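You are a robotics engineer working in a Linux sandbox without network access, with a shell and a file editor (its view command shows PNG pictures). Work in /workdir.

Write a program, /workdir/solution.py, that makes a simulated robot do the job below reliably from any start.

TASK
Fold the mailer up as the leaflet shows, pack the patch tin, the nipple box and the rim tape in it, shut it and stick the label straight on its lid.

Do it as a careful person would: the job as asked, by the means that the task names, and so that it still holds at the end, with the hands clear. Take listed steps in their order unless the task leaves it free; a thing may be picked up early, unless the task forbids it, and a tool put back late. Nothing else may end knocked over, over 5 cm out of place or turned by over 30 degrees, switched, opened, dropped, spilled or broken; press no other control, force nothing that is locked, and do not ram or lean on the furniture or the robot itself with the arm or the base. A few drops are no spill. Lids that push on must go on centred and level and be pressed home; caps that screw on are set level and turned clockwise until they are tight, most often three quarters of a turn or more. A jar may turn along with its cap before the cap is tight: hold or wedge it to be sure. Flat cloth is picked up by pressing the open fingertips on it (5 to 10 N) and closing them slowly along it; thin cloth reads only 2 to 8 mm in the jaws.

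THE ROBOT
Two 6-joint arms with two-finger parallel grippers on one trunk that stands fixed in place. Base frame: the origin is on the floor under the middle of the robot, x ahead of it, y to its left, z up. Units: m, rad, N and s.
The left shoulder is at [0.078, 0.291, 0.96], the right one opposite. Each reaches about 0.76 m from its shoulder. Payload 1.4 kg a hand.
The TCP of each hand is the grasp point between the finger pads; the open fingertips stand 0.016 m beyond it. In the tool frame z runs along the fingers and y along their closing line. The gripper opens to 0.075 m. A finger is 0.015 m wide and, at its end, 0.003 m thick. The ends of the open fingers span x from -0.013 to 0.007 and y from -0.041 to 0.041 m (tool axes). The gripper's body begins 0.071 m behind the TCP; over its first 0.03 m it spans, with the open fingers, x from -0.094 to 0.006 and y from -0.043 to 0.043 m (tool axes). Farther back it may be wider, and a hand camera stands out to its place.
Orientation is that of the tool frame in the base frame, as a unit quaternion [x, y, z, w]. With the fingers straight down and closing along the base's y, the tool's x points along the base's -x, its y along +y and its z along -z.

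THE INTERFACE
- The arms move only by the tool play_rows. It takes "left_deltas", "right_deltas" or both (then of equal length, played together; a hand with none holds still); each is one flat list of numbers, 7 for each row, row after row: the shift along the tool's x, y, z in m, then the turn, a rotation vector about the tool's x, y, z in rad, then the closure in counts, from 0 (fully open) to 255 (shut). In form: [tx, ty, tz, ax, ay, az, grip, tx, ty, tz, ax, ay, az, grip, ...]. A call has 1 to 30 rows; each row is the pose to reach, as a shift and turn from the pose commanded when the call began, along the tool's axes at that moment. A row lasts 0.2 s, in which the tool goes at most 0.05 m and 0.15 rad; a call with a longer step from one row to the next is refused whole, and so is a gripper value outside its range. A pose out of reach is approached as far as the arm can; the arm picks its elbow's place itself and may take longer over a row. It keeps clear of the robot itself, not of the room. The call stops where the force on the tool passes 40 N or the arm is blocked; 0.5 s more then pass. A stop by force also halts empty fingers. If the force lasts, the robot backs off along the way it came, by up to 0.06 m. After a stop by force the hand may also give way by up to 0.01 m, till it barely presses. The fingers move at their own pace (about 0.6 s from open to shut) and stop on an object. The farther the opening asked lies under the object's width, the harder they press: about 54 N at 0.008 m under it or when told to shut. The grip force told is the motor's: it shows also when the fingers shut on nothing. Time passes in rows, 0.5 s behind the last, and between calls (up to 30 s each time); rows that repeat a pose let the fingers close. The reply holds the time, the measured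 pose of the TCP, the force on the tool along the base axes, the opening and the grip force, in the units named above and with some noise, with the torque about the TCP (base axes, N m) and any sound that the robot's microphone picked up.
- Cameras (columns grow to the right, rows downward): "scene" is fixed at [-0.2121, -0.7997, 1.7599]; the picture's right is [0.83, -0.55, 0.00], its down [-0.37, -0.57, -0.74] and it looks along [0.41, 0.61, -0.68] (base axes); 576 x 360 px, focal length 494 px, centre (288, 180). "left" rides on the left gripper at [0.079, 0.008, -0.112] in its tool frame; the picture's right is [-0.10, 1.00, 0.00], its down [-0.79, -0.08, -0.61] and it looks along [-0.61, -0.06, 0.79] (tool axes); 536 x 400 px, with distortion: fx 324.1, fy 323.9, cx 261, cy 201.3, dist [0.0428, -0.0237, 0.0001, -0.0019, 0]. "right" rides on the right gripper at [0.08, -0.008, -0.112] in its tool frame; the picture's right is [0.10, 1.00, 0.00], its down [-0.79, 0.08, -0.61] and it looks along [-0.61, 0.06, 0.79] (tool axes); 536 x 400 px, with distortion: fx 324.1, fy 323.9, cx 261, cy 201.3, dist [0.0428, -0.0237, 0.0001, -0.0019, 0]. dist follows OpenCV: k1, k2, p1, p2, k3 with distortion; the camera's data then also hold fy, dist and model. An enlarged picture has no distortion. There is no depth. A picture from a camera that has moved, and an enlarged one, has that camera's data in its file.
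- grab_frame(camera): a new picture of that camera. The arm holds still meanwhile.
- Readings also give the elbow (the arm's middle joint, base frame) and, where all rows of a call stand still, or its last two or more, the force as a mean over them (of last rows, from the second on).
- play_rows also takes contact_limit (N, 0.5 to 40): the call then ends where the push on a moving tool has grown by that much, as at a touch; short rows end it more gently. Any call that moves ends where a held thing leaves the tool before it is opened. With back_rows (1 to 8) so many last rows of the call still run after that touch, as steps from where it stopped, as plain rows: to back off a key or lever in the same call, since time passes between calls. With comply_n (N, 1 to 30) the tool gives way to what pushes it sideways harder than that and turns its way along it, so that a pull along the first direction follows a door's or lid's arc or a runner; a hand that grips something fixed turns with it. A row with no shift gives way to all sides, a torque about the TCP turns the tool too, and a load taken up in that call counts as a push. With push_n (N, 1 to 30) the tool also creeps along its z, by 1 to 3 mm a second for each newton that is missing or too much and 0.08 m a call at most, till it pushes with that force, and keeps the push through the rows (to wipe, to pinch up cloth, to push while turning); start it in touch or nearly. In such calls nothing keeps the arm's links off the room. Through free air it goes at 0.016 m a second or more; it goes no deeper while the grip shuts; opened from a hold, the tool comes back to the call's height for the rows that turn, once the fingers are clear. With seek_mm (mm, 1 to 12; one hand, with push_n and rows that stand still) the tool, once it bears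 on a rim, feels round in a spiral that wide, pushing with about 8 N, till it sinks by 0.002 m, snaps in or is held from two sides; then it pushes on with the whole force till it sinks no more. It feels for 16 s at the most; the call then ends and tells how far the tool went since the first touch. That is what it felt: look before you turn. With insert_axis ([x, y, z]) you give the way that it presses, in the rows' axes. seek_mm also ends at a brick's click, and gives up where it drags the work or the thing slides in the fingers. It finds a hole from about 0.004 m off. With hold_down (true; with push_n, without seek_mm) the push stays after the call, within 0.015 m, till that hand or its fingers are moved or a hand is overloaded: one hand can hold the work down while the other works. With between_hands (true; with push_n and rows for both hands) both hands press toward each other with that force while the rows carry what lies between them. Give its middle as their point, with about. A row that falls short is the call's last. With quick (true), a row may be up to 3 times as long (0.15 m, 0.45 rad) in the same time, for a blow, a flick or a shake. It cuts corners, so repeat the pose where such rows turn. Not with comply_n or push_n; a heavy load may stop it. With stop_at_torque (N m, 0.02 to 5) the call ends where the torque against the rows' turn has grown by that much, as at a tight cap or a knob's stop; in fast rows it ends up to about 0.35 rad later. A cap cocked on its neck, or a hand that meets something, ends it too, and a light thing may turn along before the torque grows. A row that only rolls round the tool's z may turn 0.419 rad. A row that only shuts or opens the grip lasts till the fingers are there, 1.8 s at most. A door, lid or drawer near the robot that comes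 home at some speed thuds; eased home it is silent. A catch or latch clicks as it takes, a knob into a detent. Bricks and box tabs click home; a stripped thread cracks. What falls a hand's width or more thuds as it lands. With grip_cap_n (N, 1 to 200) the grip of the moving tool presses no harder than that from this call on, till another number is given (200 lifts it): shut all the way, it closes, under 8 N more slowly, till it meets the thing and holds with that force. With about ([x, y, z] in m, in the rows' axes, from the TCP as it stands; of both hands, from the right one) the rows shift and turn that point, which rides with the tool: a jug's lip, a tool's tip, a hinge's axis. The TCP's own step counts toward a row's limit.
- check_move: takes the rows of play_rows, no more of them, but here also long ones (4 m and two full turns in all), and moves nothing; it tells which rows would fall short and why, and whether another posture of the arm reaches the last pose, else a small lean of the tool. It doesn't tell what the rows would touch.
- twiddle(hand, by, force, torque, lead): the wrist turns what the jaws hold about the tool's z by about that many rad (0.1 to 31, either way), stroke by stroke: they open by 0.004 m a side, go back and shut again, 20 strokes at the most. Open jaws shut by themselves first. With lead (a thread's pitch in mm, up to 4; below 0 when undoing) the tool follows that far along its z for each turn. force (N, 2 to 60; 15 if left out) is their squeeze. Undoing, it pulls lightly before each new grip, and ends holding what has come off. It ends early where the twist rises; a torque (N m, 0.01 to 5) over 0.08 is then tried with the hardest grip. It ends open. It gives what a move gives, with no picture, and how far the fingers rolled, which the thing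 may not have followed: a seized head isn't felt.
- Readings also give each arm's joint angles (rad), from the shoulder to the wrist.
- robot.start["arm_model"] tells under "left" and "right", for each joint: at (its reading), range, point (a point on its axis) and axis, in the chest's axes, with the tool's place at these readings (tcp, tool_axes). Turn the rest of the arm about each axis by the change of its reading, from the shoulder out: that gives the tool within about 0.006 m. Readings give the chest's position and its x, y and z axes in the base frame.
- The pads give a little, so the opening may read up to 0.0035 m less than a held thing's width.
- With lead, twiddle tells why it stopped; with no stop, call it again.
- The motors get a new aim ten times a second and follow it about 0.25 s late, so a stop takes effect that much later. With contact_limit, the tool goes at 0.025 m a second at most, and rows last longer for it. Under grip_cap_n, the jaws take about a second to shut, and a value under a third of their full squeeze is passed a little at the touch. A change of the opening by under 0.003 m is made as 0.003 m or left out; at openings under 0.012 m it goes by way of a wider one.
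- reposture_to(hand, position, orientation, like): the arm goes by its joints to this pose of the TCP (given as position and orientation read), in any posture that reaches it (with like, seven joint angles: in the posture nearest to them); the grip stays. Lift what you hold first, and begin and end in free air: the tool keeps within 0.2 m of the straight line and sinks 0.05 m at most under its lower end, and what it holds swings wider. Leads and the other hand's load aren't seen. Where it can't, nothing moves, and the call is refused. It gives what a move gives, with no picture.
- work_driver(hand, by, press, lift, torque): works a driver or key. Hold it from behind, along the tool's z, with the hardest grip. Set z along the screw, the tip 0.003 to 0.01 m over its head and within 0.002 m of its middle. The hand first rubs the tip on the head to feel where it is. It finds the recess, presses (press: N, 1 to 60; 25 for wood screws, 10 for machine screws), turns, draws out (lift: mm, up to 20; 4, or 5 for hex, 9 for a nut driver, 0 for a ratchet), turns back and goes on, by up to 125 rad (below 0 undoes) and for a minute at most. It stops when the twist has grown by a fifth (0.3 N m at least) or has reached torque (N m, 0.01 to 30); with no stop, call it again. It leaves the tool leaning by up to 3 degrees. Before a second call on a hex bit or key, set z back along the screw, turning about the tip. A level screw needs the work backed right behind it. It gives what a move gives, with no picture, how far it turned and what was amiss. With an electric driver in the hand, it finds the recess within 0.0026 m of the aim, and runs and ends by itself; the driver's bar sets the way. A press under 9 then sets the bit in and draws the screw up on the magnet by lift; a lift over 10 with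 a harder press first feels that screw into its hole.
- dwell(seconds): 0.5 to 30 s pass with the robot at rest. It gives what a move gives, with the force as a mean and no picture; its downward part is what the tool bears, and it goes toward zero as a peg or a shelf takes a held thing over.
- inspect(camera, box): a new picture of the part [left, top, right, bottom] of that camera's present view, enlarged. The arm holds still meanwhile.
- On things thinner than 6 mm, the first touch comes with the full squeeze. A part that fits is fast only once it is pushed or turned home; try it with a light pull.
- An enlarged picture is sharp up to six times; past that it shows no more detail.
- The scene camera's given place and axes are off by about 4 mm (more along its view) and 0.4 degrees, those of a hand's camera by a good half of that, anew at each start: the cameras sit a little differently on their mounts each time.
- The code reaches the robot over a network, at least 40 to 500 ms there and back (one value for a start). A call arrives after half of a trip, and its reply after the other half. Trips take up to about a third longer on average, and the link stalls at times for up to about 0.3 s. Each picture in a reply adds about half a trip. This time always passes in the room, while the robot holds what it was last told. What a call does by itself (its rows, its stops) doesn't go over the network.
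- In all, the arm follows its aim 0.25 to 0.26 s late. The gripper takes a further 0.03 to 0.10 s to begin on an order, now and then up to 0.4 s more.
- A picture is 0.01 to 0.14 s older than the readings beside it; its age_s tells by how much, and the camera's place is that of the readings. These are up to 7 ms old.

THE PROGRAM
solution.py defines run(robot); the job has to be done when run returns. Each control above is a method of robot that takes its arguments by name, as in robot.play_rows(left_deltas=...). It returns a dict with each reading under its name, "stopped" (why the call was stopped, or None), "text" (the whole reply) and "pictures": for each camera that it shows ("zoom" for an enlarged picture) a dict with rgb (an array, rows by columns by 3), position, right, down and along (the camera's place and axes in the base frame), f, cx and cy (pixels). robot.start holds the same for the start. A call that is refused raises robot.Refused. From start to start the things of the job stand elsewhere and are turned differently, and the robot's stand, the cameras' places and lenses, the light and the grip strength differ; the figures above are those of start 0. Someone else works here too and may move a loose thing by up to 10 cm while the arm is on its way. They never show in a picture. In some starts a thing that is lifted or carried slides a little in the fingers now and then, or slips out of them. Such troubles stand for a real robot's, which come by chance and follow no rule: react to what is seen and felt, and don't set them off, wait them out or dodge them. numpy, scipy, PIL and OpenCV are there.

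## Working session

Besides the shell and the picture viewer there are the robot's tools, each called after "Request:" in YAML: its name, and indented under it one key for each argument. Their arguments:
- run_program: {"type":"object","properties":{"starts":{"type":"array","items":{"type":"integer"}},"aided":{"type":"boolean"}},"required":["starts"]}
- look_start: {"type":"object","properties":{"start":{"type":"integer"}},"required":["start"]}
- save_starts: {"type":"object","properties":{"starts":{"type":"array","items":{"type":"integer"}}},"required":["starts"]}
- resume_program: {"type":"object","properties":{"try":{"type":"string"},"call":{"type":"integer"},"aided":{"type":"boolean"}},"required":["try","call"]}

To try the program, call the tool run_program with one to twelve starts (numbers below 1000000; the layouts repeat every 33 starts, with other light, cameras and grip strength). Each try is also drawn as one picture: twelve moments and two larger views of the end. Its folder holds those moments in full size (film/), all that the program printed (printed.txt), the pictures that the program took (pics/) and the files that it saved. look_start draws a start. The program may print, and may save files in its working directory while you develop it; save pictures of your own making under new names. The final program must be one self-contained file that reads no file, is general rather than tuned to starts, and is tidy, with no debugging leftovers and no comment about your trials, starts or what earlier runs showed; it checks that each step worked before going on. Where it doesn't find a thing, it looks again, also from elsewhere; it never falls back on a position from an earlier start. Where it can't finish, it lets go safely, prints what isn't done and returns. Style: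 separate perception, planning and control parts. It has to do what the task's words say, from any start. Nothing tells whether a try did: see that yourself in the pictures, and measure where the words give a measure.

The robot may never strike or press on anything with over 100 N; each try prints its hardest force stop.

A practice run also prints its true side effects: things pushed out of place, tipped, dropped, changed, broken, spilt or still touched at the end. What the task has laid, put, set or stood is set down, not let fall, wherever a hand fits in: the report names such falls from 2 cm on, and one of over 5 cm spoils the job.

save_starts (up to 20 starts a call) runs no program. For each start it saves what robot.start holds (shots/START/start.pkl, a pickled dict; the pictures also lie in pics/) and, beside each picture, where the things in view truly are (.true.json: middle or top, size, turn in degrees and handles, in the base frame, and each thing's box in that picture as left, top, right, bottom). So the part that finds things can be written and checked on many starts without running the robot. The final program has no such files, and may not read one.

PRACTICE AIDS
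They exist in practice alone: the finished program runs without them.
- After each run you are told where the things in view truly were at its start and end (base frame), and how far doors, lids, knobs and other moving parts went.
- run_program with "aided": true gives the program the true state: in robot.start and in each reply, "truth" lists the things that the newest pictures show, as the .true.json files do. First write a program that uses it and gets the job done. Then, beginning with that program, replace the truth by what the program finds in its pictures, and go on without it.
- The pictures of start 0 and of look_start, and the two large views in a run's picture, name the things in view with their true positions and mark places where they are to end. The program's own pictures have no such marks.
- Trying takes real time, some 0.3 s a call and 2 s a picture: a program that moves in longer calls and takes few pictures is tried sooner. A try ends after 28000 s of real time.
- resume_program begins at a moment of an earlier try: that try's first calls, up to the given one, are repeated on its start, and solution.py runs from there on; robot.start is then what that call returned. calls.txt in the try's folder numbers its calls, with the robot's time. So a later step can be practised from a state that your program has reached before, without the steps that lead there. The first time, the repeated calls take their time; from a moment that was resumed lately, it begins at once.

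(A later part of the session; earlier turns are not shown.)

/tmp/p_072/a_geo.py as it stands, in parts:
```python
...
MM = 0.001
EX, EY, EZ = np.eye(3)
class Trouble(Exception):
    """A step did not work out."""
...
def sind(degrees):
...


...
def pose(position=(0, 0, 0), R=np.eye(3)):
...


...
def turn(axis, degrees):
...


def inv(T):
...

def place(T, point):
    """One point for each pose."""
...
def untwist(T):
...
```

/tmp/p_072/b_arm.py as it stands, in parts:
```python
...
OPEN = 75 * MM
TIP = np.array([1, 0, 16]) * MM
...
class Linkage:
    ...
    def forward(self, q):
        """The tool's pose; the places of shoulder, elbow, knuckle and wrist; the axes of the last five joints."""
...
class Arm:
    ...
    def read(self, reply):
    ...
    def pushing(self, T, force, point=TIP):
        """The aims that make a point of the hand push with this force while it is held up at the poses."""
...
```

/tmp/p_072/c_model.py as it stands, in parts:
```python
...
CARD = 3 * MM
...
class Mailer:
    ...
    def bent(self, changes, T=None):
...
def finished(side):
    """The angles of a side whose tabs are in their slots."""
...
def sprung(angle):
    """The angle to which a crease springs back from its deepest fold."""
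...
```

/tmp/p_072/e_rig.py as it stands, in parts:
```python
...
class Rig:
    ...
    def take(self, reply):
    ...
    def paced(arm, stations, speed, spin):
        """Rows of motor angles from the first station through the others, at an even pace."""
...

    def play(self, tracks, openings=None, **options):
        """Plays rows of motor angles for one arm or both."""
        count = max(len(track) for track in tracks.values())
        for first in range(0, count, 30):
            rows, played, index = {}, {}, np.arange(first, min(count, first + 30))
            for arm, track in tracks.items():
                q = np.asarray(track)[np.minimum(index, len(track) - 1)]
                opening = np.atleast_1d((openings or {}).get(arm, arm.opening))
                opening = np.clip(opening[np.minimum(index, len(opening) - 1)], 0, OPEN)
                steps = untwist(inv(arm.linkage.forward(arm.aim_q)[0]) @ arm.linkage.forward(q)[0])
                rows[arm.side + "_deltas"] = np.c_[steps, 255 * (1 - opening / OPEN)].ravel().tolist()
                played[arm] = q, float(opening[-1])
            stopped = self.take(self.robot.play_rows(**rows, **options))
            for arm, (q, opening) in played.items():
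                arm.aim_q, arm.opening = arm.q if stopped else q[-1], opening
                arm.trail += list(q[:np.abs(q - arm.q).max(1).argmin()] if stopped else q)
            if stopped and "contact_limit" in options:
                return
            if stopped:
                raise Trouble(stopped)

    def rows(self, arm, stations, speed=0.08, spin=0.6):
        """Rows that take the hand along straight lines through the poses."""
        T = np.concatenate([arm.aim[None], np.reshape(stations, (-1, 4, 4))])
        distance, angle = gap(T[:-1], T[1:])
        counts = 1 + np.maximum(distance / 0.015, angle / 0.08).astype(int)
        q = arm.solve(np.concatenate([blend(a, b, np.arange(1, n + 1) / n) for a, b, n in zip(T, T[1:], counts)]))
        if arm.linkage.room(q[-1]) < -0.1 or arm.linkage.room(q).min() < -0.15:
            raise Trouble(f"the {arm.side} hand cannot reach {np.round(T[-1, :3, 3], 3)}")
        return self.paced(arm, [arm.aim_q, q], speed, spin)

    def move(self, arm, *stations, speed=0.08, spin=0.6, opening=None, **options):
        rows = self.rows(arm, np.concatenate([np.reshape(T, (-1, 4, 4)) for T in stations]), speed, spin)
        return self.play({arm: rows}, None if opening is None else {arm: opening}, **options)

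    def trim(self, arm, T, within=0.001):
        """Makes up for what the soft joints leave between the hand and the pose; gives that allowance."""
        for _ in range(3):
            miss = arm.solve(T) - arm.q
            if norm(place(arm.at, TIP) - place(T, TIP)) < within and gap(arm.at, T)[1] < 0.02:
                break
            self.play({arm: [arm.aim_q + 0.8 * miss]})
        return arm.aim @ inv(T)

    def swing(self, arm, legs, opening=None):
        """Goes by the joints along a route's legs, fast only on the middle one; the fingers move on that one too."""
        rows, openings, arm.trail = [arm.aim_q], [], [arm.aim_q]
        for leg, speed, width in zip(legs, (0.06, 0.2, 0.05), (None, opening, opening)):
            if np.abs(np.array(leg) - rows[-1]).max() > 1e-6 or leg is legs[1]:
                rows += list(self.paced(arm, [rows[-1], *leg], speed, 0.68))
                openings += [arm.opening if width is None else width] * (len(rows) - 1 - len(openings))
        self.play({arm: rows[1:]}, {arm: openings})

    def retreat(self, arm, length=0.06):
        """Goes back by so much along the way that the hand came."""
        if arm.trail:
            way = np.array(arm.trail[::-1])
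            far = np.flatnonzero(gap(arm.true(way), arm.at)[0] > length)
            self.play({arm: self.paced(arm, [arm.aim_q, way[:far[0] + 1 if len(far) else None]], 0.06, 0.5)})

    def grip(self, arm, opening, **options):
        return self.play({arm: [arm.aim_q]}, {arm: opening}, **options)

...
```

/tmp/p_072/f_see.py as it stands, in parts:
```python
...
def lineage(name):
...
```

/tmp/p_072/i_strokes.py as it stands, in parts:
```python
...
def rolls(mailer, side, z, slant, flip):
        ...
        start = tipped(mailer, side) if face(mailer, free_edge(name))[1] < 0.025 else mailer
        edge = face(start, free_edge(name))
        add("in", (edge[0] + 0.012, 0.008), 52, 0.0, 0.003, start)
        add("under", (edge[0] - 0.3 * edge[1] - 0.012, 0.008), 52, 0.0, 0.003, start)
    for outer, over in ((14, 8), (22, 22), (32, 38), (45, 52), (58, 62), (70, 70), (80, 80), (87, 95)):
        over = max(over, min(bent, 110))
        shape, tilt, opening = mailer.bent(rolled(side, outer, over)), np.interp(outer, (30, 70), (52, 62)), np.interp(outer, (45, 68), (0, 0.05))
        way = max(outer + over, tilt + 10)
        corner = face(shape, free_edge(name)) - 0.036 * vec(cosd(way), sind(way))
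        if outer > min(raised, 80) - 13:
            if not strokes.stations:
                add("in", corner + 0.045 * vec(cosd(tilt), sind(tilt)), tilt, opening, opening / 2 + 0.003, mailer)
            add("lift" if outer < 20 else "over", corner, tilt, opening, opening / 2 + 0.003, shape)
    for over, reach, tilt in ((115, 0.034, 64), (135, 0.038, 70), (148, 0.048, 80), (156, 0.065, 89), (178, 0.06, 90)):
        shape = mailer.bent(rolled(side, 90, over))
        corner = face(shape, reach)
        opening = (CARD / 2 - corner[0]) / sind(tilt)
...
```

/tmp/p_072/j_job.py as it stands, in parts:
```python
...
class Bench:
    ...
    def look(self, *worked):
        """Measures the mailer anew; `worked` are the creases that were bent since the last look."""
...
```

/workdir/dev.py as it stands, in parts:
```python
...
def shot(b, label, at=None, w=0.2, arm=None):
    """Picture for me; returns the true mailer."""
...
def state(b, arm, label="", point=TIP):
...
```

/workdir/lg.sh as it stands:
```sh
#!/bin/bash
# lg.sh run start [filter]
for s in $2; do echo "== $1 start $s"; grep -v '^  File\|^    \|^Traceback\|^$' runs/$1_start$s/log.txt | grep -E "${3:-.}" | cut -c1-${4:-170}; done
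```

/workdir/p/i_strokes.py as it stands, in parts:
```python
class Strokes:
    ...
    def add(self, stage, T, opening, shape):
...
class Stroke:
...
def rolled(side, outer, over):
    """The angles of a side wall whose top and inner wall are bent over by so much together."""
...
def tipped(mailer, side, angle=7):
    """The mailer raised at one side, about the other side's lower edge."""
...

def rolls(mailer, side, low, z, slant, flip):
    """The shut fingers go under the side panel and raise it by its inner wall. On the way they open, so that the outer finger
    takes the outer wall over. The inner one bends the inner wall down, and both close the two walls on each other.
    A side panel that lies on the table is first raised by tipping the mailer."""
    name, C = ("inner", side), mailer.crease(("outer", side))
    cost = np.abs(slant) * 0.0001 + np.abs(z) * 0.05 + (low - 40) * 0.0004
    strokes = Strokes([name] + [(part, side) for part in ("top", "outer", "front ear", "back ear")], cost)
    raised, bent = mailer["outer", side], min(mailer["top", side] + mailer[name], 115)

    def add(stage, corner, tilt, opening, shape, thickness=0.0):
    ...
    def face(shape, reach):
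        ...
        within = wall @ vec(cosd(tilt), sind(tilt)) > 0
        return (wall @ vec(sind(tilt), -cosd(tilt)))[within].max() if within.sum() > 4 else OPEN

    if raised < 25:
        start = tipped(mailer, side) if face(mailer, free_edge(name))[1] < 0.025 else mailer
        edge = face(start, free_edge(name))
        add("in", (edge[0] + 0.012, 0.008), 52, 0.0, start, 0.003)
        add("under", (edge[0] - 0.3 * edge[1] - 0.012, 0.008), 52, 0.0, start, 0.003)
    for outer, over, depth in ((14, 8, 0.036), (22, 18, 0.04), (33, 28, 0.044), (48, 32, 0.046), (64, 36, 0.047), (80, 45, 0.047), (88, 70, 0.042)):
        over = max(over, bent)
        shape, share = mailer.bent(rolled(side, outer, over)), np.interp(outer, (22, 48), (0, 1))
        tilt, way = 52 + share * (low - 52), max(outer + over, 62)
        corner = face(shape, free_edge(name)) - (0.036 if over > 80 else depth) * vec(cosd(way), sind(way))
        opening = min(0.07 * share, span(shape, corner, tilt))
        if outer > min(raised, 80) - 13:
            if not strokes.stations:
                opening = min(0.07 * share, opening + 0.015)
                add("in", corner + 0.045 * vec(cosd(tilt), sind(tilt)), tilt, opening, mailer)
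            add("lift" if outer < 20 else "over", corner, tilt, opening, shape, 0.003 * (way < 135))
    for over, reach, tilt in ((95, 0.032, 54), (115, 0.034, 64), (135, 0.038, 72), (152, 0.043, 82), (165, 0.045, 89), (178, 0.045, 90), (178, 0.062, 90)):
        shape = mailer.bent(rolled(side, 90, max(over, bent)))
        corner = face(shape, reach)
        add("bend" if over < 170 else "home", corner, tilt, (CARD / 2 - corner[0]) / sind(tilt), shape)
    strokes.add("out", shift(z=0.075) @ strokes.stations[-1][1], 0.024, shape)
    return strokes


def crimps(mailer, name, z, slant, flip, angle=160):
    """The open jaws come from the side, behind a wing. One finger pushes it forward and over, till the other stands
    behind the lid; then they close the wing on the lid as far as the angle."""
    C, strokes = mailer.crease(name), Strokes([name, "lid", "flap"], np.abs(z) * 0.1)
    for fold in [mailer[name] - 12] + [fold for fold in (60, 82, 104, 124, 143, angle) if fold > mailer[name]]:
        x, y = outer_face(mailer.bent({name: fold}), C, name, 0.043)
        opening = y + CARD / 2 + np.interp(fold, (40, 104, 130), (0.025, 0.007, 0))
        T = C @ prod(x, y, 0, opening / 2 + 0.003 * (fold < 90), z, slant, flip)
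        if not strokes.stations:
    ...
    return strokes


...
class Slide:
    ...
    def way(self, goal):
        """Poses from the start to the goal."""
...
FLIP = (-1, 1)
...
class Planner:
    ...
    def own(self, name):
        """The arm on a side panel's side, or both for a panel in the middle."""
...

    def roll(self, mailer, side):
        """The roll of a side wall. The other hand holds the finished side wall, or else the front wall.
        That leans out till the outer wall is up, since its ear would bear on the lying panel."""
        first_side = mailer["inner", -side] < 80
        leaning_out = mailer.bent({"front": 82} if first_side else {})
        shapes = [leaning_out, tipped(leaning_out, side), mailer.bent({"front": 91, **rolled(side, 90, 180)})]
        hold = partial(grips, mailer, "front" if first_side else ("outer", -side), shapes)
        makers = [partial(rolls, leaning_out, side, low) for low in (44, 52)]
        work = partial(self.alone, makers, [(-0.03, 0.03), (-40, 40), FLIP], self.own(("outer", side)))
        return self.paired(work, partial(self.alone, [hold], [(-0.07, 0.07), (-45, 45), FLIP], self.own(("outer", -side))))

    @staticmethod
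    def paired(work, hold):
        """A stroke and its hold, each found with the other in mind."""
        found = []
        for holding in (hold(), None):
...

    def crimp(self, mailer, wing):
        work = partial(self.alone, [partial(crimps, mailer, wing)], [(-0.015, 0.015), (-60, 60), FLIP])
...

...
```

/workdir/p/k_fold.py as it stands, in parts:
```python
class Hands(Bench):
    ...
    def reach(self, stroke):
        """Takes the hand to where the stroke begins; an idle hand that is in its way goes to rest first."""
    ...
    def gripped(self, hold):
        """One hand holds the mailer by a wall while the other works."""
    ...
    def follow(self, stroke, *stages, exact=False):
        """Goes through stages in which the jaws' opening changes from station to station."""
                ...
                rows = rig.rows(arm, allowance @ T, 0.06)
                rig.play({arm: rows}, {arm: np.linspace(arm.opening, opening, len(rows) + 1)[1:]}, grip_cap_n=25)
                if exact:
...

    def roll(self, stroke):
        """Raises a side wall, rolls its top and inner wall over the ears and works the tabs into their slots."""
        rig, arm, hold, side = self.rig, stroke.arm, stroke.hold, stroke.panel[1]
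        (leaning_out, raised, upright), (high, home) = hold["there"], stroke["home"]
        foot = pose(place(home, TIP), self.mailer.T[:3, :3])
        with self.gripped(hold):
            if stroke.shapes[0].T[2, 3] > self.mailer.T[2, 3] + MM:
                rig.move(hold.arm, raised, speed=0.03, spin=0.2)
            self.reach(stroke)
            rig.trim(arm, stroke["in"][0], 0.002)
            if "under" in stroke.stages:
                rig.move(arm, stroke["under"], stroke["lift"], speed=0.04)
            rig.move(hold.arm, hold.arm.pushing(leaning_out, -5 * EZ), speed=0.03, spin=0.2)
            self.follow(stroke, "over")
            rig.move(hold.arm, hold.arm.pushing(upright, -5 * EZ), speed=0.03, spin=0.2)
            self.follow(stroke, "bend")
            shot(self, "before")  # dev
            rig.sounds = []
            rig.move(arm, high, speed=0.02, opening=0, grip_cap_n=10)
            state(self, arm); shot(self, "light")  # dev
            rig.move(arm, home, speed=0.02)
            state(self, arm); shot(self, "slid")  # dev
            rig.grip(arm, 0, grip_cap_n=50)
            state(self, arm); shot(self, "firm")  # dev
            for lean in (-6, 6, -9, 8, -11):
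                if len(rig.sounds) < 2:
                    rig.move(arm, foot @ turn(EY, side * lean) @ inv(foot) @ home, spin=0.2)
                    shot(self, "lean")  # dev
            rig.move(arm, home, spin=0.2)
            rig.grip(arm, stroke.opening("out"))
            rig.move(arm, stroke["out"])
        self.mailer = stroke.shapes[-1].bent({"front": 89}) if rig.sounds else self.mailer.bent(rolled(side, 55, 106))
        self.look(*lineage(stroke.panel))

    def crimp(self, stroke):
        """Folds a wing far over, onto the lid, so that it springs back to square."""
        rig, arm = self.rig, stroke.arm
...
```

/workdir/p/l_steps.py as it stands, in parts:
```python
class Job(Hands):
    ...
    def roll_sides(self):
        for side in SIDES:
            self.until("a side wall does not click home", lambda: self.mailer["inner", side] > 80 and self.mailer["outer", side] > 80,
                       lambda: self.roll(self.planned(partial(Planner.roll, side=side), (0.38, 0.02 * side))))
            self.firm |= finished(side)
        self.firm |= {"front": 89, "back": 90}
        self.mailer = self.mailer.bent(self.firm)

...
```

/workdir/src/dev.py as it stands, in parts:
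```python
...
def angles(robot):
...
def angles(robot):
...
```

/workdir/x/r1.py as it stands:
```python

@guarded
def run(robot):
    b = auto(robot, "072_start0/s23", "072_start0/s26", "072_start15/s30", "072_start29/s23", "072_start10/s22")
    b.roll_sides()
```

View /workdir/runs/073_start15/film.png

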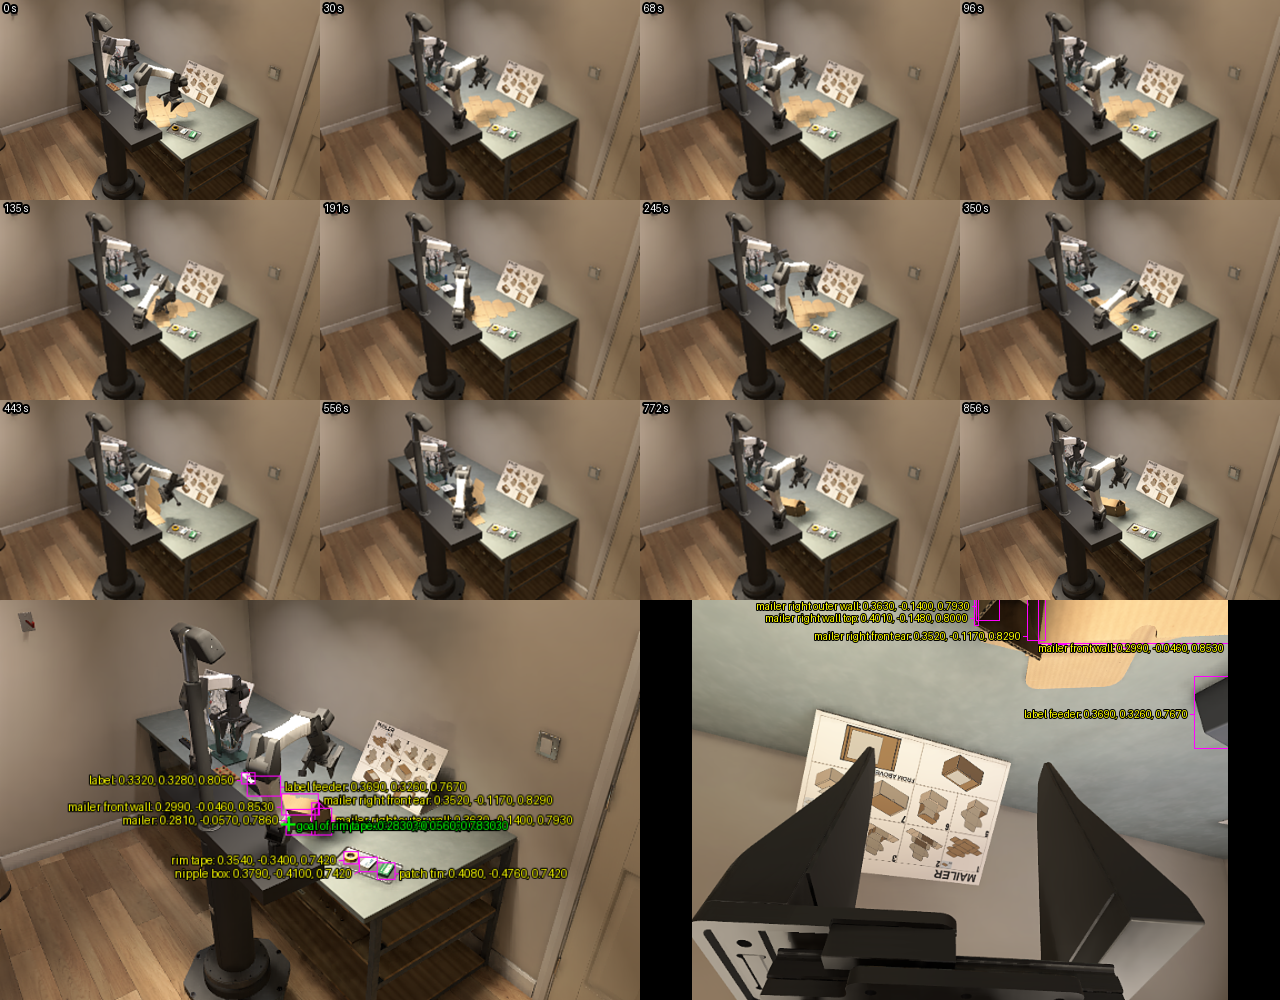

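```bash
cd /workdir && python3 - <<'E'
s=open('p/i_strokes.py').read()
a=s.index('    for over, reach, tilt in ((95, 0.032, 54)'); b=s.index('def crimps(')
new='''    for over, reach, tilt in ((95, 0.032, 54), (115, 0.034, 64), (135, 0.038, 70), (148, 0.048, 80), (156, 0.065, 89), (178, 0.06, 90)):
        if over <= most:
            shape = mailer.bent(rolled(side, 90, max(over, bent)))
            corner = face(shape, reach)
            add("bend" if over < 170 else "home", corner, tilt, (CARD / 2 - corner[0]) / sind(tilt), shape)
    for x, y, opening in ((-0.03, 0.062, 0.05), (-0.03, 0.12, 0.07)):
        add("out", (x, y), 90 if most > 170 else 70, opening, shape)
    return strokes


'''
s=s[:a]+new+s[b:]
s=s.replace("def rolls(mailer, side, low, z, slant, flip):","def rolls(mailer, side, most, low, z, slant, flip):")
a=s.index('    def roll(self, mailer, side):'); b=s.index('    @staticmethod\n    def paired')
new='''    def roll(self, mailer, side):
        """The roll of a side wall. Its top only comes down over the ears if front and back wall are upright, so the other hand
        holds the finished side wall or else the wall that leans out more. Under an upright wall's ear a lying side panel would
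        stick; to raise that, the front wall is held leaning out, and the panel is only creased if the back wall leans."""
        lying, ear = mailer["outer", side] < 25, ("back ear", -side)
        wall = ("outer", -side) if mailer["inner", -side] > 80 else "front" if lying or mailer["front"] < mailer["back"] else "back"
        start = mailer.bent({wall: 82 if lying and wall == "front" else 91})
        shapes = [start, tipped(start, side) if lying else start, mailer.bent({wall: 91, **rolled(side, 90, 180)})]
        make, bounds = ((partial(turnings, mailer, ear, 0, shapes, shapes[-1:]), [(0, 1), (-130, 130), FLIP]) if wall == "back" else
                        (partial(grips, mailer, wall, shapes), [(-0.07, 0.07), (-45, 45), FLIP]))
        makers = [partial(rolls, start, side, 135 if lying and mailer["back"] < 84 else 180, low) for low in (44, 52)]
        return self.paired(partial(self.alone, makers, [(-0.03, 0.03), (-40, 40), FLIP], self.own(("outer", side))),
                           partial(self.alone, [make], bounds, self.own(ear)))

'''
s=s[:a]+new+s[b:]
open('p/i_strokes.py','w').write(s)
s=open('p/k_fold.py').read()
a=s.index('    def roll(self, stroke):'); b=s.index('    def crimp(self')
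new='''    def roll(self, stroke):
        """Raises a side wall and rolls its top and inner wall over the ears."""
        rig, arm, hold, side = self.rig, stroke.arm, stroke.hold, stroke.panel[1]
        start, raised, upright = hold["there"]
        with self.gripped(hold):
            if stroke.shapes[0].T[2, 3] > self.mailer.T[2, 3] + MM:
                rig.move(hold.arm, raised, speed=0.03, spin=0.2)
            self.reach(stroke)
            rig.trim(arm, stroke["in"][0], 0.002)
            if "under" in stroke.stages:
                rig.move(arm, stroke["under"], stroke["lift"], speed=0.04)
            rig.move(hold.arm, hold.arm.pushing(start, -5 * EZ), speed=0.03, spin=0.2)
            self.follow(stroke, "over")
            rig.move(hold.arm, hold.arm.pushing(upright, -5 * EZ), speed=0.03, spin=0.2)
            self.follow(stroke, "bend")
            shot(self, "before")  # dev
            clicked = "home" in stroke.stages and self.seat_tabs(arm, stroke["home"][0], side)
            rig.grip(arm, arm.width + 0.012)
            self.follow(stroke, "out")
        self.mailer = hold.shapes[-1] if clicked else self.mailer.bent(rolled(side, 50, sprung(2 * stroke.shapes[-1]["top", side])))
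        self.look(*lineage(stroke.panel), "front", "back")

    def seat_tabs(self, arm, home, side):
        """Pinches the doubled wall and rocks it till both tabs have clicked; tells whether they have."""
        rig, foot = self.rig, pose(place(home, TIP), self.mailer.T[:3, :3])
        rig.sounds = []
        rig.move(arm, home, speed=0.02, opening=0, grip_cap_n=50)
        state(self, arm); shot(self, "firm")  # dev
        for lean in (-6, 6, -9, 8, -11):
            if len(rig.sounds) < 2:
                rig.move(arm, foot @ turn(EY, side * lean) @ inv(foot) @ home, spin=0.2)
                shot(self, "lean")  # dev
        rig.move(arm, home, spin=0.2)
        return bool(rig.sounds)

'''
s=s[:a]+new+s[b:]
open('p/k_fold.py','w').write(s)
E
export OMP_NUM_THREADS=1 OPENBLAS_NUM_THREADS=1; python3 t_q.py 072_start0/s23 072_start0/s26 072_start15/s30 072_start29/s23; ./b.sh x/r1.py
```

```text
072_start0/s23 at 365.9,20.2,-0.4 front=76 back=78 lid=-4 feR=86 beR=82 iR=-3 feL=83 beL=85 ['rim tape', 'feeder', 'driver']
   right iR [0.028, 4, 0.059] room 16 | left front [0.055, 13, 0.402] room 16 7.0s
    right iR [0.028, 4, 0.059] room 16 cost 0.003 ['other@out13 15', 'wR@bend10 16', 'lid@bend11 20', 'rim tape@under1 22']
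072_start0/s26 at 370.8,19.5,-0.3 front=81 back=81 feR=80 beR=76 oR=52 tR=52 iR=54 feL=82 beL=85 ['rim tape', 'feeder', 'driver']
   right iR [0.021, 12, 0.846] room 15 | left front [0.043, 40, 0.034] room 12 6.1s
    right iR [0.021, 12, 0.846] room 15 cost 0.004 ['iR@home10 15', 'tR@home10 15', 'wR@bend7 17', 'lid@bend8 18']
072_start15/s30 at 378.4,-0.1,0.0 front=88 back=71 feR=83 beR=83 feL=85 beL=84 ['nipple box', 'patch tin', 'feeder', 'tray', 'driver']
   right iR [0.017, 2, 0.84] room 16 | left front [0.059, 9, 0.204] room 16 9.1s
    right iR [0.017, 2, 0.84] room 16 cost 0.003 ['other@out13 9', 'wR@bend11 16', 'tray@in0 22', 'iR@over4 33']
072_start29/s23 at 381.3,24.8,-3.4 front=86 back=72 lid=-4 feR=87 beR=82 feL=86 beL=85 ['rim tape', 'patch tin', 'feeder', 'tray', 'driver']
   right iR [0.03, 26, 0.482] room 13 | left front [0.054, 16, 0.758] room 16 9.1s
    right iR [0.03, 26, 0.482] room 13 cost 0.006 ['own@in0 13', 'tray@under1 13', 'front@bend11 16', 'other@bend11 17']
```

Request:
resume_program:
  try: "072_start15"
  call: 335
  aided: true

```text
start 15: the program ran to its end; ended at 923 s after 162 calls; force stops 1, the hardest at 43 N; side effects: none; picture: runs/074_start15/film.png
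truly, at the start (base frame, m): mailer middle [0.409, -0.049, 0.731], turned -115.0 degrees; patch tin middle [0.408, -0.476, 0.742], turned -153.0 degrees; mailer inside top [0.413, -0.051, 0.733], turned -115.0 degrees; nipple box middle [0.379, -0.41, 0.742], turned -162.0 degrees; rim tape middle [0.354, -0.34, 0.742], turned -157.0 degrees; label middle [0.332, 0.328, 0.805], turned -93.0 degrees; blue nipple driver middle [0.412, 0.49, 0.796], turned -90.0 degrees; label feeder middle [0.369, 0.326, 0.767], turned -93.0 degrees; driver holder middle [0.41, 0.49, 0.753], turned -90.0 degrees; mailer right inner wall middle [0.323, -0.234, 0.731], turned to 0.0 degrees (shut 90.0, open 0.0); spares tray middle [0.38, -0.407, 0.736], turned -157.0 degrees; mailer right wall top middle [0.339, -0.199, 0.731], turned to 0.0 degrees (shut 90.0, open 0.0); plug rack middle [0.285, 0.53, 0.741], turned -90.0 degrees; mailer right outer wall middle [0.356, -0.163, 0.731], turned to -0.0 degrees (shut 90.0, open 0.0); mailer right back ear middle [0.446, -0.188, 0.731], turned to 0.0 degrees (shut 90.0, open 0.0); mailer right front ear middle [0.28, -0.11, 0.731], turned to -0.0 degrees (shut 90.0, open 0.0)
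truly, at the end (base frame, m): mailer middle [0.369, 0.009, 0.731], turned -86.0 degrees; patch tin middle [0.408, -0.476, 0.742], turned -153.0 degrees; mailer inside top [0.373, 0.009, 0.733], turned -86.0 degrees; nipple box middle [0.379, -0.41, 0.742], turned -162.0 degrees; rim tape middle [0.354, -0.34, 0.742], turned -157.0 degrees; label middle [0.332, 0.328, 0.805], turned -93.0 degrees; mailer left lid wing middle [0.421, 0.117, 0.859], turned to 0.3 degrees (shut 90.0, open 0.0); mailer tuck flap middle [0.433, 0.014, 0.947], turned to 0.0 degrees (shut 90.0, open 0.0); mailer right lid wing middle [0.437, -0.09, 0.859], turned to 0.2 degrees (shut 90.0, open 0.0); mailer left front ear middle [0.33, 0.095, 0.767], turned to 80.2 degrees (shut 90.0, open 0.0); mailer left back ear middle [0.395, 0.102, 0.767], turned to 77.1 degrees (shut 90.0, open 0.0); mailer lid middle [0.429, 0.013, 0.859], turned to -0.4 degrees (shut 90.0, open 0.0); label feeder middle [0.369, 0.326, 0.767], turned -93.0 degrees; mailer left inner wall middle [0.353, 0.212, 0.733], turned to 0.7 degrees (shut 90.0, open 0.0); mailer right wall top middle [0.375, -0.076, 0.805], turned to 77.4 degrees (shut 90.0, open 0.0); mailer left outer wall middle [0.359, 0.133, 0.732], turned to 0.2 degrees (shut 90.0, open 0.0)
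truly, parts that move: mailer right inner wall turns from 90 (shut) to 0 (open) degrees: 0 at the start, -5.5 to 113.2 on the way, 101.9 at the end; mailer right wall top turns from 90 (shut) to 0 (open) degrees: 0 at the start, -1.6 to 87.7 on the way, 77.4 at the end; mailer right outer wall turns from 90 (shut) to 0 (open) degrees: -0 at the start, -1.6 to 92.4 on the way, 89.7 at the end; mailer right back ear turns from 90 (shut) to 0 (open) degrees: 0 at the start, 0 to 96.4 on the way, 89.5 at the end; mailer right front ear turns from 90 (shut) to 0 (open) degrees: -0 at the start, -0 to 106.1 on the way, 89.5 at the end; mailer left lid wing turns from 90 (shut) to 0 (open) degrees: 0.3 at the start, 0.3 to 0.3 on the way, 0.3 at the end; mailer left front ear turns from 90 (shut) to 0 (open) degrees: 80.5 at the start, 80.2 to 80.5 on the way, 80.2 at the end; mailer left back ear turns from 90 (shut) to 0 (open) degrees: 80.5 at the start, 77.1 to 84.5 on the way, 77.1 at the end
FAILED Trouble('a side wall does not click home (stopped in row 1 (right hand): the held thing left the tool; the commanded pose is now the measured one)')
real 428 s, cpu 51 s
```

```bash
cd /workdir && sed -i "s/| cut -c1/| sed 's\/; the commanded pose is now.*\/\/; s\/(the readings are from after.*\/\/' | cut -c1/" lg.sh; ./lg.sh 074 15 . 170
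```

```text
== 074 start 15
from 072_start15/s30 0.0004
roll right iR [0.017, 2, 0.84] room 16 | left front [0.059, 9, 0.204] room 16 at 378.4,-0.1,0.0 
  [357] stopped: stopped in row 2 (right hand): the force on the tool passed its limit at 43 N 
TROUBLE stopped in row 2 (right hand): the force on the tool passed its limit at 43 N 
[367] t=715 s1: at 372.0,21.2,0.6 front=86 back=71 lid=-3 feR=85 beR=82 oR=53 tR=14 iR=13 feL=86 beL=85 0.65 WRONG iR=2 tR=29
roll right iR [0.021, 21, 0.762] room 12 | left beL [0.78, 36, -0.545] room 15 
  [389] stopped: stopped in row 1 (right hand): the held thing left the tool
TROUBLE stopped in row 1 (right hand): the held thing left the tool
[399] t=775 s2: at 351.7,22.1,-2.7 front=85 back=82 lid=-4 feR=84 beR=78 oR=51 tR=40 iR=38 feL=84 beL=84 0.65 WRONG iR=31 tR=49
roll right iR [0.023, 19, 0.342] room 12 | left beL [0.764, 35, -0.531] room 12 
  [425] before: true front=82 feR=89 beR=89 oR=89 tR=81 iR=76 feL=80 beL=81 at 347.0,23.0,0.0 
  [426]  r tip [ 86.  -23.4  15.2] aim-at [-2.1  0.8 -0.1] F [-2.7  2.4  1.2] w 8.6 sq 47
  [427] firm: true front=82 feR=90 beR=90 oR=90 tR=69 iR=111 feL=80 beL=81 at 346.5,23.1,-0.2 
  [429] lean: true front=82 feR=90 beR=90 oR=90 tR=73 iR=107 feL=80 beL=82 at 346.8,24.0,-0.1 
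  [431] lean: true front=82 feR=90 beR=90 oR=90 tR=67 iR=113 feL=80 beL=81 at 348.7,20.3,-2.0 
  [433] lean: true front=82 feR=90 beR=90 oR=90 tR=77 iR=103 feL=80 beL=83 oL=3 at 345.6,25.0,-1.2 
  [435] lean: true front=82 feR=90 beR=90 oR=90 tR=69 iR=111 feL=80 beL=81 at 348.4,18.7,-3.1 
  [436] TEXT heard: click, click
  [437] lean: true front=83 feR=90 beR=90 oR=90 tR=80 iR=100 feL=80 beL=84 oL=3 at 345.1,25.6,-1.0 
[450] t=852 s10: at 366.3,12.4,4.9 front=86 back=88 feR=76 beR=79 oR=88 tR=66 iR=67 feL=86 beL=82 tL=3 0.67 WRONG tR=78 feR=90 iR=102 beR=90 feL=80
roll right iR [0.017, 20, 0.825] room 11 | left front [0.041, 45, 0.023] room 10 
  [472] before: true front=89 back=88 feR=90 beR=90 oR=90 tR=78 iR=102 feL=80 beL=77 at 364.3,16.7,5.0 
  [473]  r tip [ 80.5 -18.2  14.7] aim-at [3.4 1.  0.5] F [-2.3  0.9  0.7] w 8.6 sq 50
  [474] firm: true front=90 back=88 feR=90 beR=90 oR=90 tR=78 iR=103 feL=80 beL=77 at 364.1,18.7,5.2 
  [476] lean: true front=90 back=88 feR=90 beR=90 oR=90 tR=79 iR=101 feL=80 beL=77 at 364.5,21.2,6.0 
  [478] lean: true front=90 back=88 feR=90 beR=90 oR=90 tR=76 iR=104 feL=80 beL=77 at 367.0,12.7,4.5 
  [480] lean: true front=90 back=88 feR=90 beR=90 oR=90 tR=80 iR=101 feL=80 beL=77 at 365.2,21.7,6.2 
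  [482] lean: true front=90 back=88 feR=90 beR=90 oR=90 tR=75 iR=105 feL=80 beL=77 at 367.4,11.1,4.2 
  [484] lean: true front=90 back=88 feR=90 beR=90 oR=90 tR=80 iR=100 feL=80 beL=77 oL=3 at 364.9,22.1,6.4 
[497] t=922 s18: at 370.8,8.4,4.4 front=93 back=89 feR=86 beR=80 oR=89 tR=63 iR=64 feL=85 beL=82 0.68 WRONG tR=77
t):
<run_path>.Trouble: a side wall does not click home (stopped in row 1 (right hand): the held thing left the tool
```

```bash
cd /workdir && grep -n '^35[0-8]\b\|^ *35[0-8][ :]' runs/074_start15/calls.txt | cut -c1-330; sed -n '1,2p' runs/074_start15/calls.txt | cut -c1-200
```

```text
350:350 691.8 s play_rows
351:351 692.8 s play_rows
352:352 694.1 s play_rows
353:353 695.4 s play_rows
354:354 697.1 s play_rows
355:355 698.7 s play_rows
356:356 699.8 s play_rows
357:357 701.1 s play_rows
358:358 702.2 s play_rows
1 1.7 s play_rows
2 3.2 s play_rows
```

```bash
cd /workdir && python3 - <<'E'
s=open('p/i_strokes.py').read()
s=s.replace("for outer, over, depth in ((14, 8, 0.036), (22, 18, 0.04), (33, 28, 0.044), (48, 32, 0.046), (64, 36, 0.047), (80, 45, 0.047), (88, 70, 0.042)):","for outer, over in ((14, 8), (22, 20), (33, 32), (48, 40), (64, 46), (80, 56), (88, 76)):")
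s=s.replace("(0.036 if over > 80 else depth) * vec","0.036 * vec")
s=s.replace("((95, 0.032, 54), (115, 0.034, 64), (135, 0.038, 70),","((95, 0.035, 54), (115, 0.037, 64), (135, 0.04, 70),")
open('p/i_strokes.py','w').write(s)
s=open('p/e_rig.py').read()
old=s[s.index('    def play(self'):s.index('    def rows(self')]
new='''    def play(self, arm, track, openings=None, **options):
        """Plays rows of motor angles. That card slips out of the jaws only matters where they are meant to be shut on it."""
        track = np.asarray(track)
        openings = np.clip(np.broadcast_to(arm.opening if openings is None else openings, len(track)), 0, OPEN)
        while len(track):
            q, opening = track[:30], openings[:30]
            steps = untwist(inv(arm.linkage.forward(arm.aim_q)[0]) @ arm.linkage.forward(q)[0])
            stopped = self.take(self.robot.play_rows(**{arm.side + "_deltas": np.c_[steps, 255 * (1 - opening / OPEN)].ravel().tolist()}, **options))
            done = np.abs(q - arm.q).max(1).argmin() + 1 if stopped else len(q)
            arm.aim_q, arm.opening = arm.q if stopped else q[-1], float(opening[done - 1])
            arm.trail += list(q[:done])
            track, openings = track[done:], openings[done:]
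            if stopped and "contact_limit" in options:
                return
            if stopped and not ("left the tool" in stopped and arm.opening > 0 and arm.load is None):
                raise Trouble(stopped)

'''
s=s.replace(old,new)
s=s.replace("        return self.play({arm: rows}, None if opening is None else {arm: opening}, **options)","        self.play(arm, rows, opening, **options)")
s=s.replace("self.play({arm: [arm.aim_q + 0.8 * miss]})","self.play(arm, [arm.aim_q + 0.8 * miss])")
s=s.replace("self.play({arm: rows[1:]}, {arm: openings})","self.play(arm, rows[1:], openings)")
s=s.replace("self.play({arm: self.paced(arm, [arm.aim_q, way[:far[0] + 1 if len(far) else None]], 0.06, 0.5)})","self.play(arm, self.paced(arm, [arm.aim_q, way[:far[0] + 1 if len(far) else None]], 0.06, 0.5))")
s=s.replace("        return self.play({arm: [arm.aim_q]}, {arm: opening}, **options)","        self.play(arm, [arm.aim_q], opening, **options)")
open('p/e_rig.py','w').write(s)
s=open('p/k_fold.py').read()
s=s.replace("rig.play({arm: rows}, {arm: np.linspace(arm.opening, opening, len(rows) + 1)[1:]}, grip_cap_n=25)","rig.play(arm, rows, np.linspace(arm.opening, opening, len(rows) + 1)[1:], grip_cap_n=25)")
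a=s.index('    def seat_tabs('); b=s.index('    def crimp(self')
new='''    def seat_tabs(self, arm, home, side):
        """Pinches the doubled wall and rocks it till both tabs have clicked; tells whether they have."""
        rig, foot = self.rig, pose(place(home, TIP), self.mailer.T[:3, :3])
        rig.sounds = []
        for lean, force in ((0, 6), (-6, 6), (-6, 14), (-6, 30), (-11, 30), (6, 50), (-11, 50), (8, 50), (-13, 50)):
            if len(rig.sounds) < 2:
                rig.move(arm, foot @ turn(EY, side * lean) @ inv(foot) @ home, speed=0.02, spin=0.2, opening=0, grip_cap_n=force)
                state(self, arm); shot(self, f"lean{lean}_{force}")  # dev
        rig.move(arm, home, spin=0.2)
        return bool(rig.sounds)

'''
s=s[:a]+new+s[b:]
open('p/k_fold.py','w').write(s)
s=open('p/l_steps.py').read()
s=s.replace('lambda: self.mailer["inner", side] > 80 and self.mailer["outer", side] > 80,','lambda: self.mailer["outer", side] > 76,')
s=s.replace('''(0.38, 0.02 * side))))
            self.firm |= finished(side)
''','''(0.38, 0.02 * side))), 6)
            self.firm |= finished(side)
            self.mailer = self.mailer.bent(self.firm)
''')
open('p/l_steps.py','w').write(s)
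E
grep -n 'play(' p/*.py | grep -v 'def ' | cut -c1-120; ./b.sh x/r1.py
```

```text
p/e_rig.py:65:        self.play(arm, rows, opening, **options)
p/e_rig.py:73:            self.play(arm, [arm.aim_q + 0.8 * miss])
p/e_rig.py:83:        self.play(arm, rows[1:], openings)
p/e_rig.py:90:            self.play(arm, self.paced(arm, [arm.aim_q, way[:far[0] + 1 if len(far) else None]], 0.06, 0.5)
p/e_rig.py:93:        self.play(arm, [arm.aim_q], opening, **options)
p/k_fold.py:148:                rig.play(arm, rows, np.linspace(arm.opening, opening, len(rows) + 1)[1:], grip_cap_n=25)
```

Request:
resume_program:
  try: "072_start15"
  call: 335
  aided: true

```text
start 15: the program ran to its end; ended at 1116 s after 295 calls; force stops 0; side effects: none; picture: runs/075_start15/film.png
truly, at the start (base frame, m): mailer middle [0.409, -0.049, 0.731], turned -115.0 degrees; patch tin middle [0.408, -0.476, 0.742], turned -153.0 degrees; mailer inside top [0.413, -0.051, 0.733], turned -115.0 degrees; nipple box middle [0.379, -0.41, 0.742], turned -162.0 degrees; rim tape middle [0.354, -0.34, 0.742], turned -157.0 degrees; label middle [0.332, 0.328, 0.805], turned -93.0 degrees; blue nipple driver middle [0.412, 0.49, 0.796], turned -90.0 degrees; label feeder middle [0.369, 0.326, 0.767], turned -93.0 degrees; driver holder middle [0.41, 0.49, 0.753], turned -90.0 degrees; mailer right inner wall middle [0.323, -0.234, 0.731], turned to 0.0 degrees (shut 90.0, open 0.0); spares tray middle [0.38, -0.407, 0.736], turned -157.0 degrees; mailer right wall top middle [0.339, -0.199, 0.731], turned to 0.0 degrees (shut 90.0, open 0.0); plug rack middle [0.285, 0.53, 0.741], turned -90.0 degrees; mailer right outer wall middle [0.356, -0.163, 0.731], turned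 to -0.0 degrees (shut 90.0, open 0.0); mailer right back ear middle [0.446, -0.188, 0.731], turned to 0.0 degrees (shut 90.0, open 0.0); mailer right front ear middle [0.28, -0.11, 0.731], turned to -0.0 degrees (shut 90.0, open 0.0)
truly, at the end (base frame, m): mailer middle [0.43, -0.001, 0.731], turned -69.0 degrees; patch tin middle [0.408, -0.476, 0.742], turned -153.0 degrees; mailer inside top [0.434, 0.0, 0.733], turned -69.0 degrees; nipple box middle [0.379, -0.41, 0.742], turned -162.0 degrees; rim tape middle [0.354, -0.34, 0.742], turned -157.0 degrees; label middle [0.332, 0.328, 0.805], turned -93.0 degrees; mailer left lid wing middle [0.475, 0.127, 0.855], turned to 0.3 degrees (shut 90.0, open 0.0); mailer tuck flap middle [0.539, 0.04, 0.938], turned to -0.0 degrees (shut 90.0, open 0.0); mailer left front ear middle [0.364, 0.069, 0.77], turned to 80.2 degrees (shut 90.0, open 0.0); mailer left back ear middle [0.434, 0.096, 0.771], turned to 80.4 degrees (shut 90.0, open 0.0); mailer right inner wall middle [0.467, -0.098, 0.808], turned to 72.6 degrees (shut 90.0, open 0.0); mailer left inner wall middle [0.357, 0.189, 0.732], turned to 0.1 degrees (shut 90.0, open 0.0); mailer right front ear middle [0.427, -0.098, 0.77], turned to 79.4 degrees (shut 90.0, open 0.0); mailer left wall top middle [0.371, 0.153, 0.732], turned to -0.0 degrees (shut 90.0, open 0.0); mailer lid middle [0.512, 0.03, 0.855], turned to -7.8 degrees (shut 90.0, open 0.0); label feeder middle [0.369, 0.326, 0.767], turned -93.0 degrees
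truly, parts that move: mailer right inner wall turns from 90 (shut) to 0 (open) degrees: 0 at the start, -1.5 to 121.1 on the way, 72.6 at the end; mailer right wall top turns from 90 (shut) to 0 (open) degrees: 0 at the start, -1.4 to 76.7 on the way, 34.5 at the end; mailer right outer wall turns from 90 (shut) to 0 (open) degrees: -0 at the start, -1.3 to 92.9 on the way, 49.8 at the end; mailer right back ear turns from 90 (shut) to 0 (open) degrees: 0 at the start, 0 to 106 on the way, 79.2 at the end; mailer right front ear turns from 90 (shut) to 0 (open) degrees: -0 at the start, -0 to 109.8 on the way, 79.4 at the end; mailer left lid wing turns from 90 (shut) to 0 (open) degrees: 0.3 at the start, 0.3 to 0.3 on the way, 0.3 at the end; mailer left front ear turns from 90 (shut) to 0 (open) degrees: 80.5 at the start, 80.2 to 80.5 on the way, 80.2 at the end; mailer left back ear turns from 90 (shut) to 0 (open) degrees: 80.5 at the start, 79.3 to 90.2 on the way, 80.4 at the end
FAILED Trouble('a side wall does not click home')
real 764 s, cpu 79 s
```

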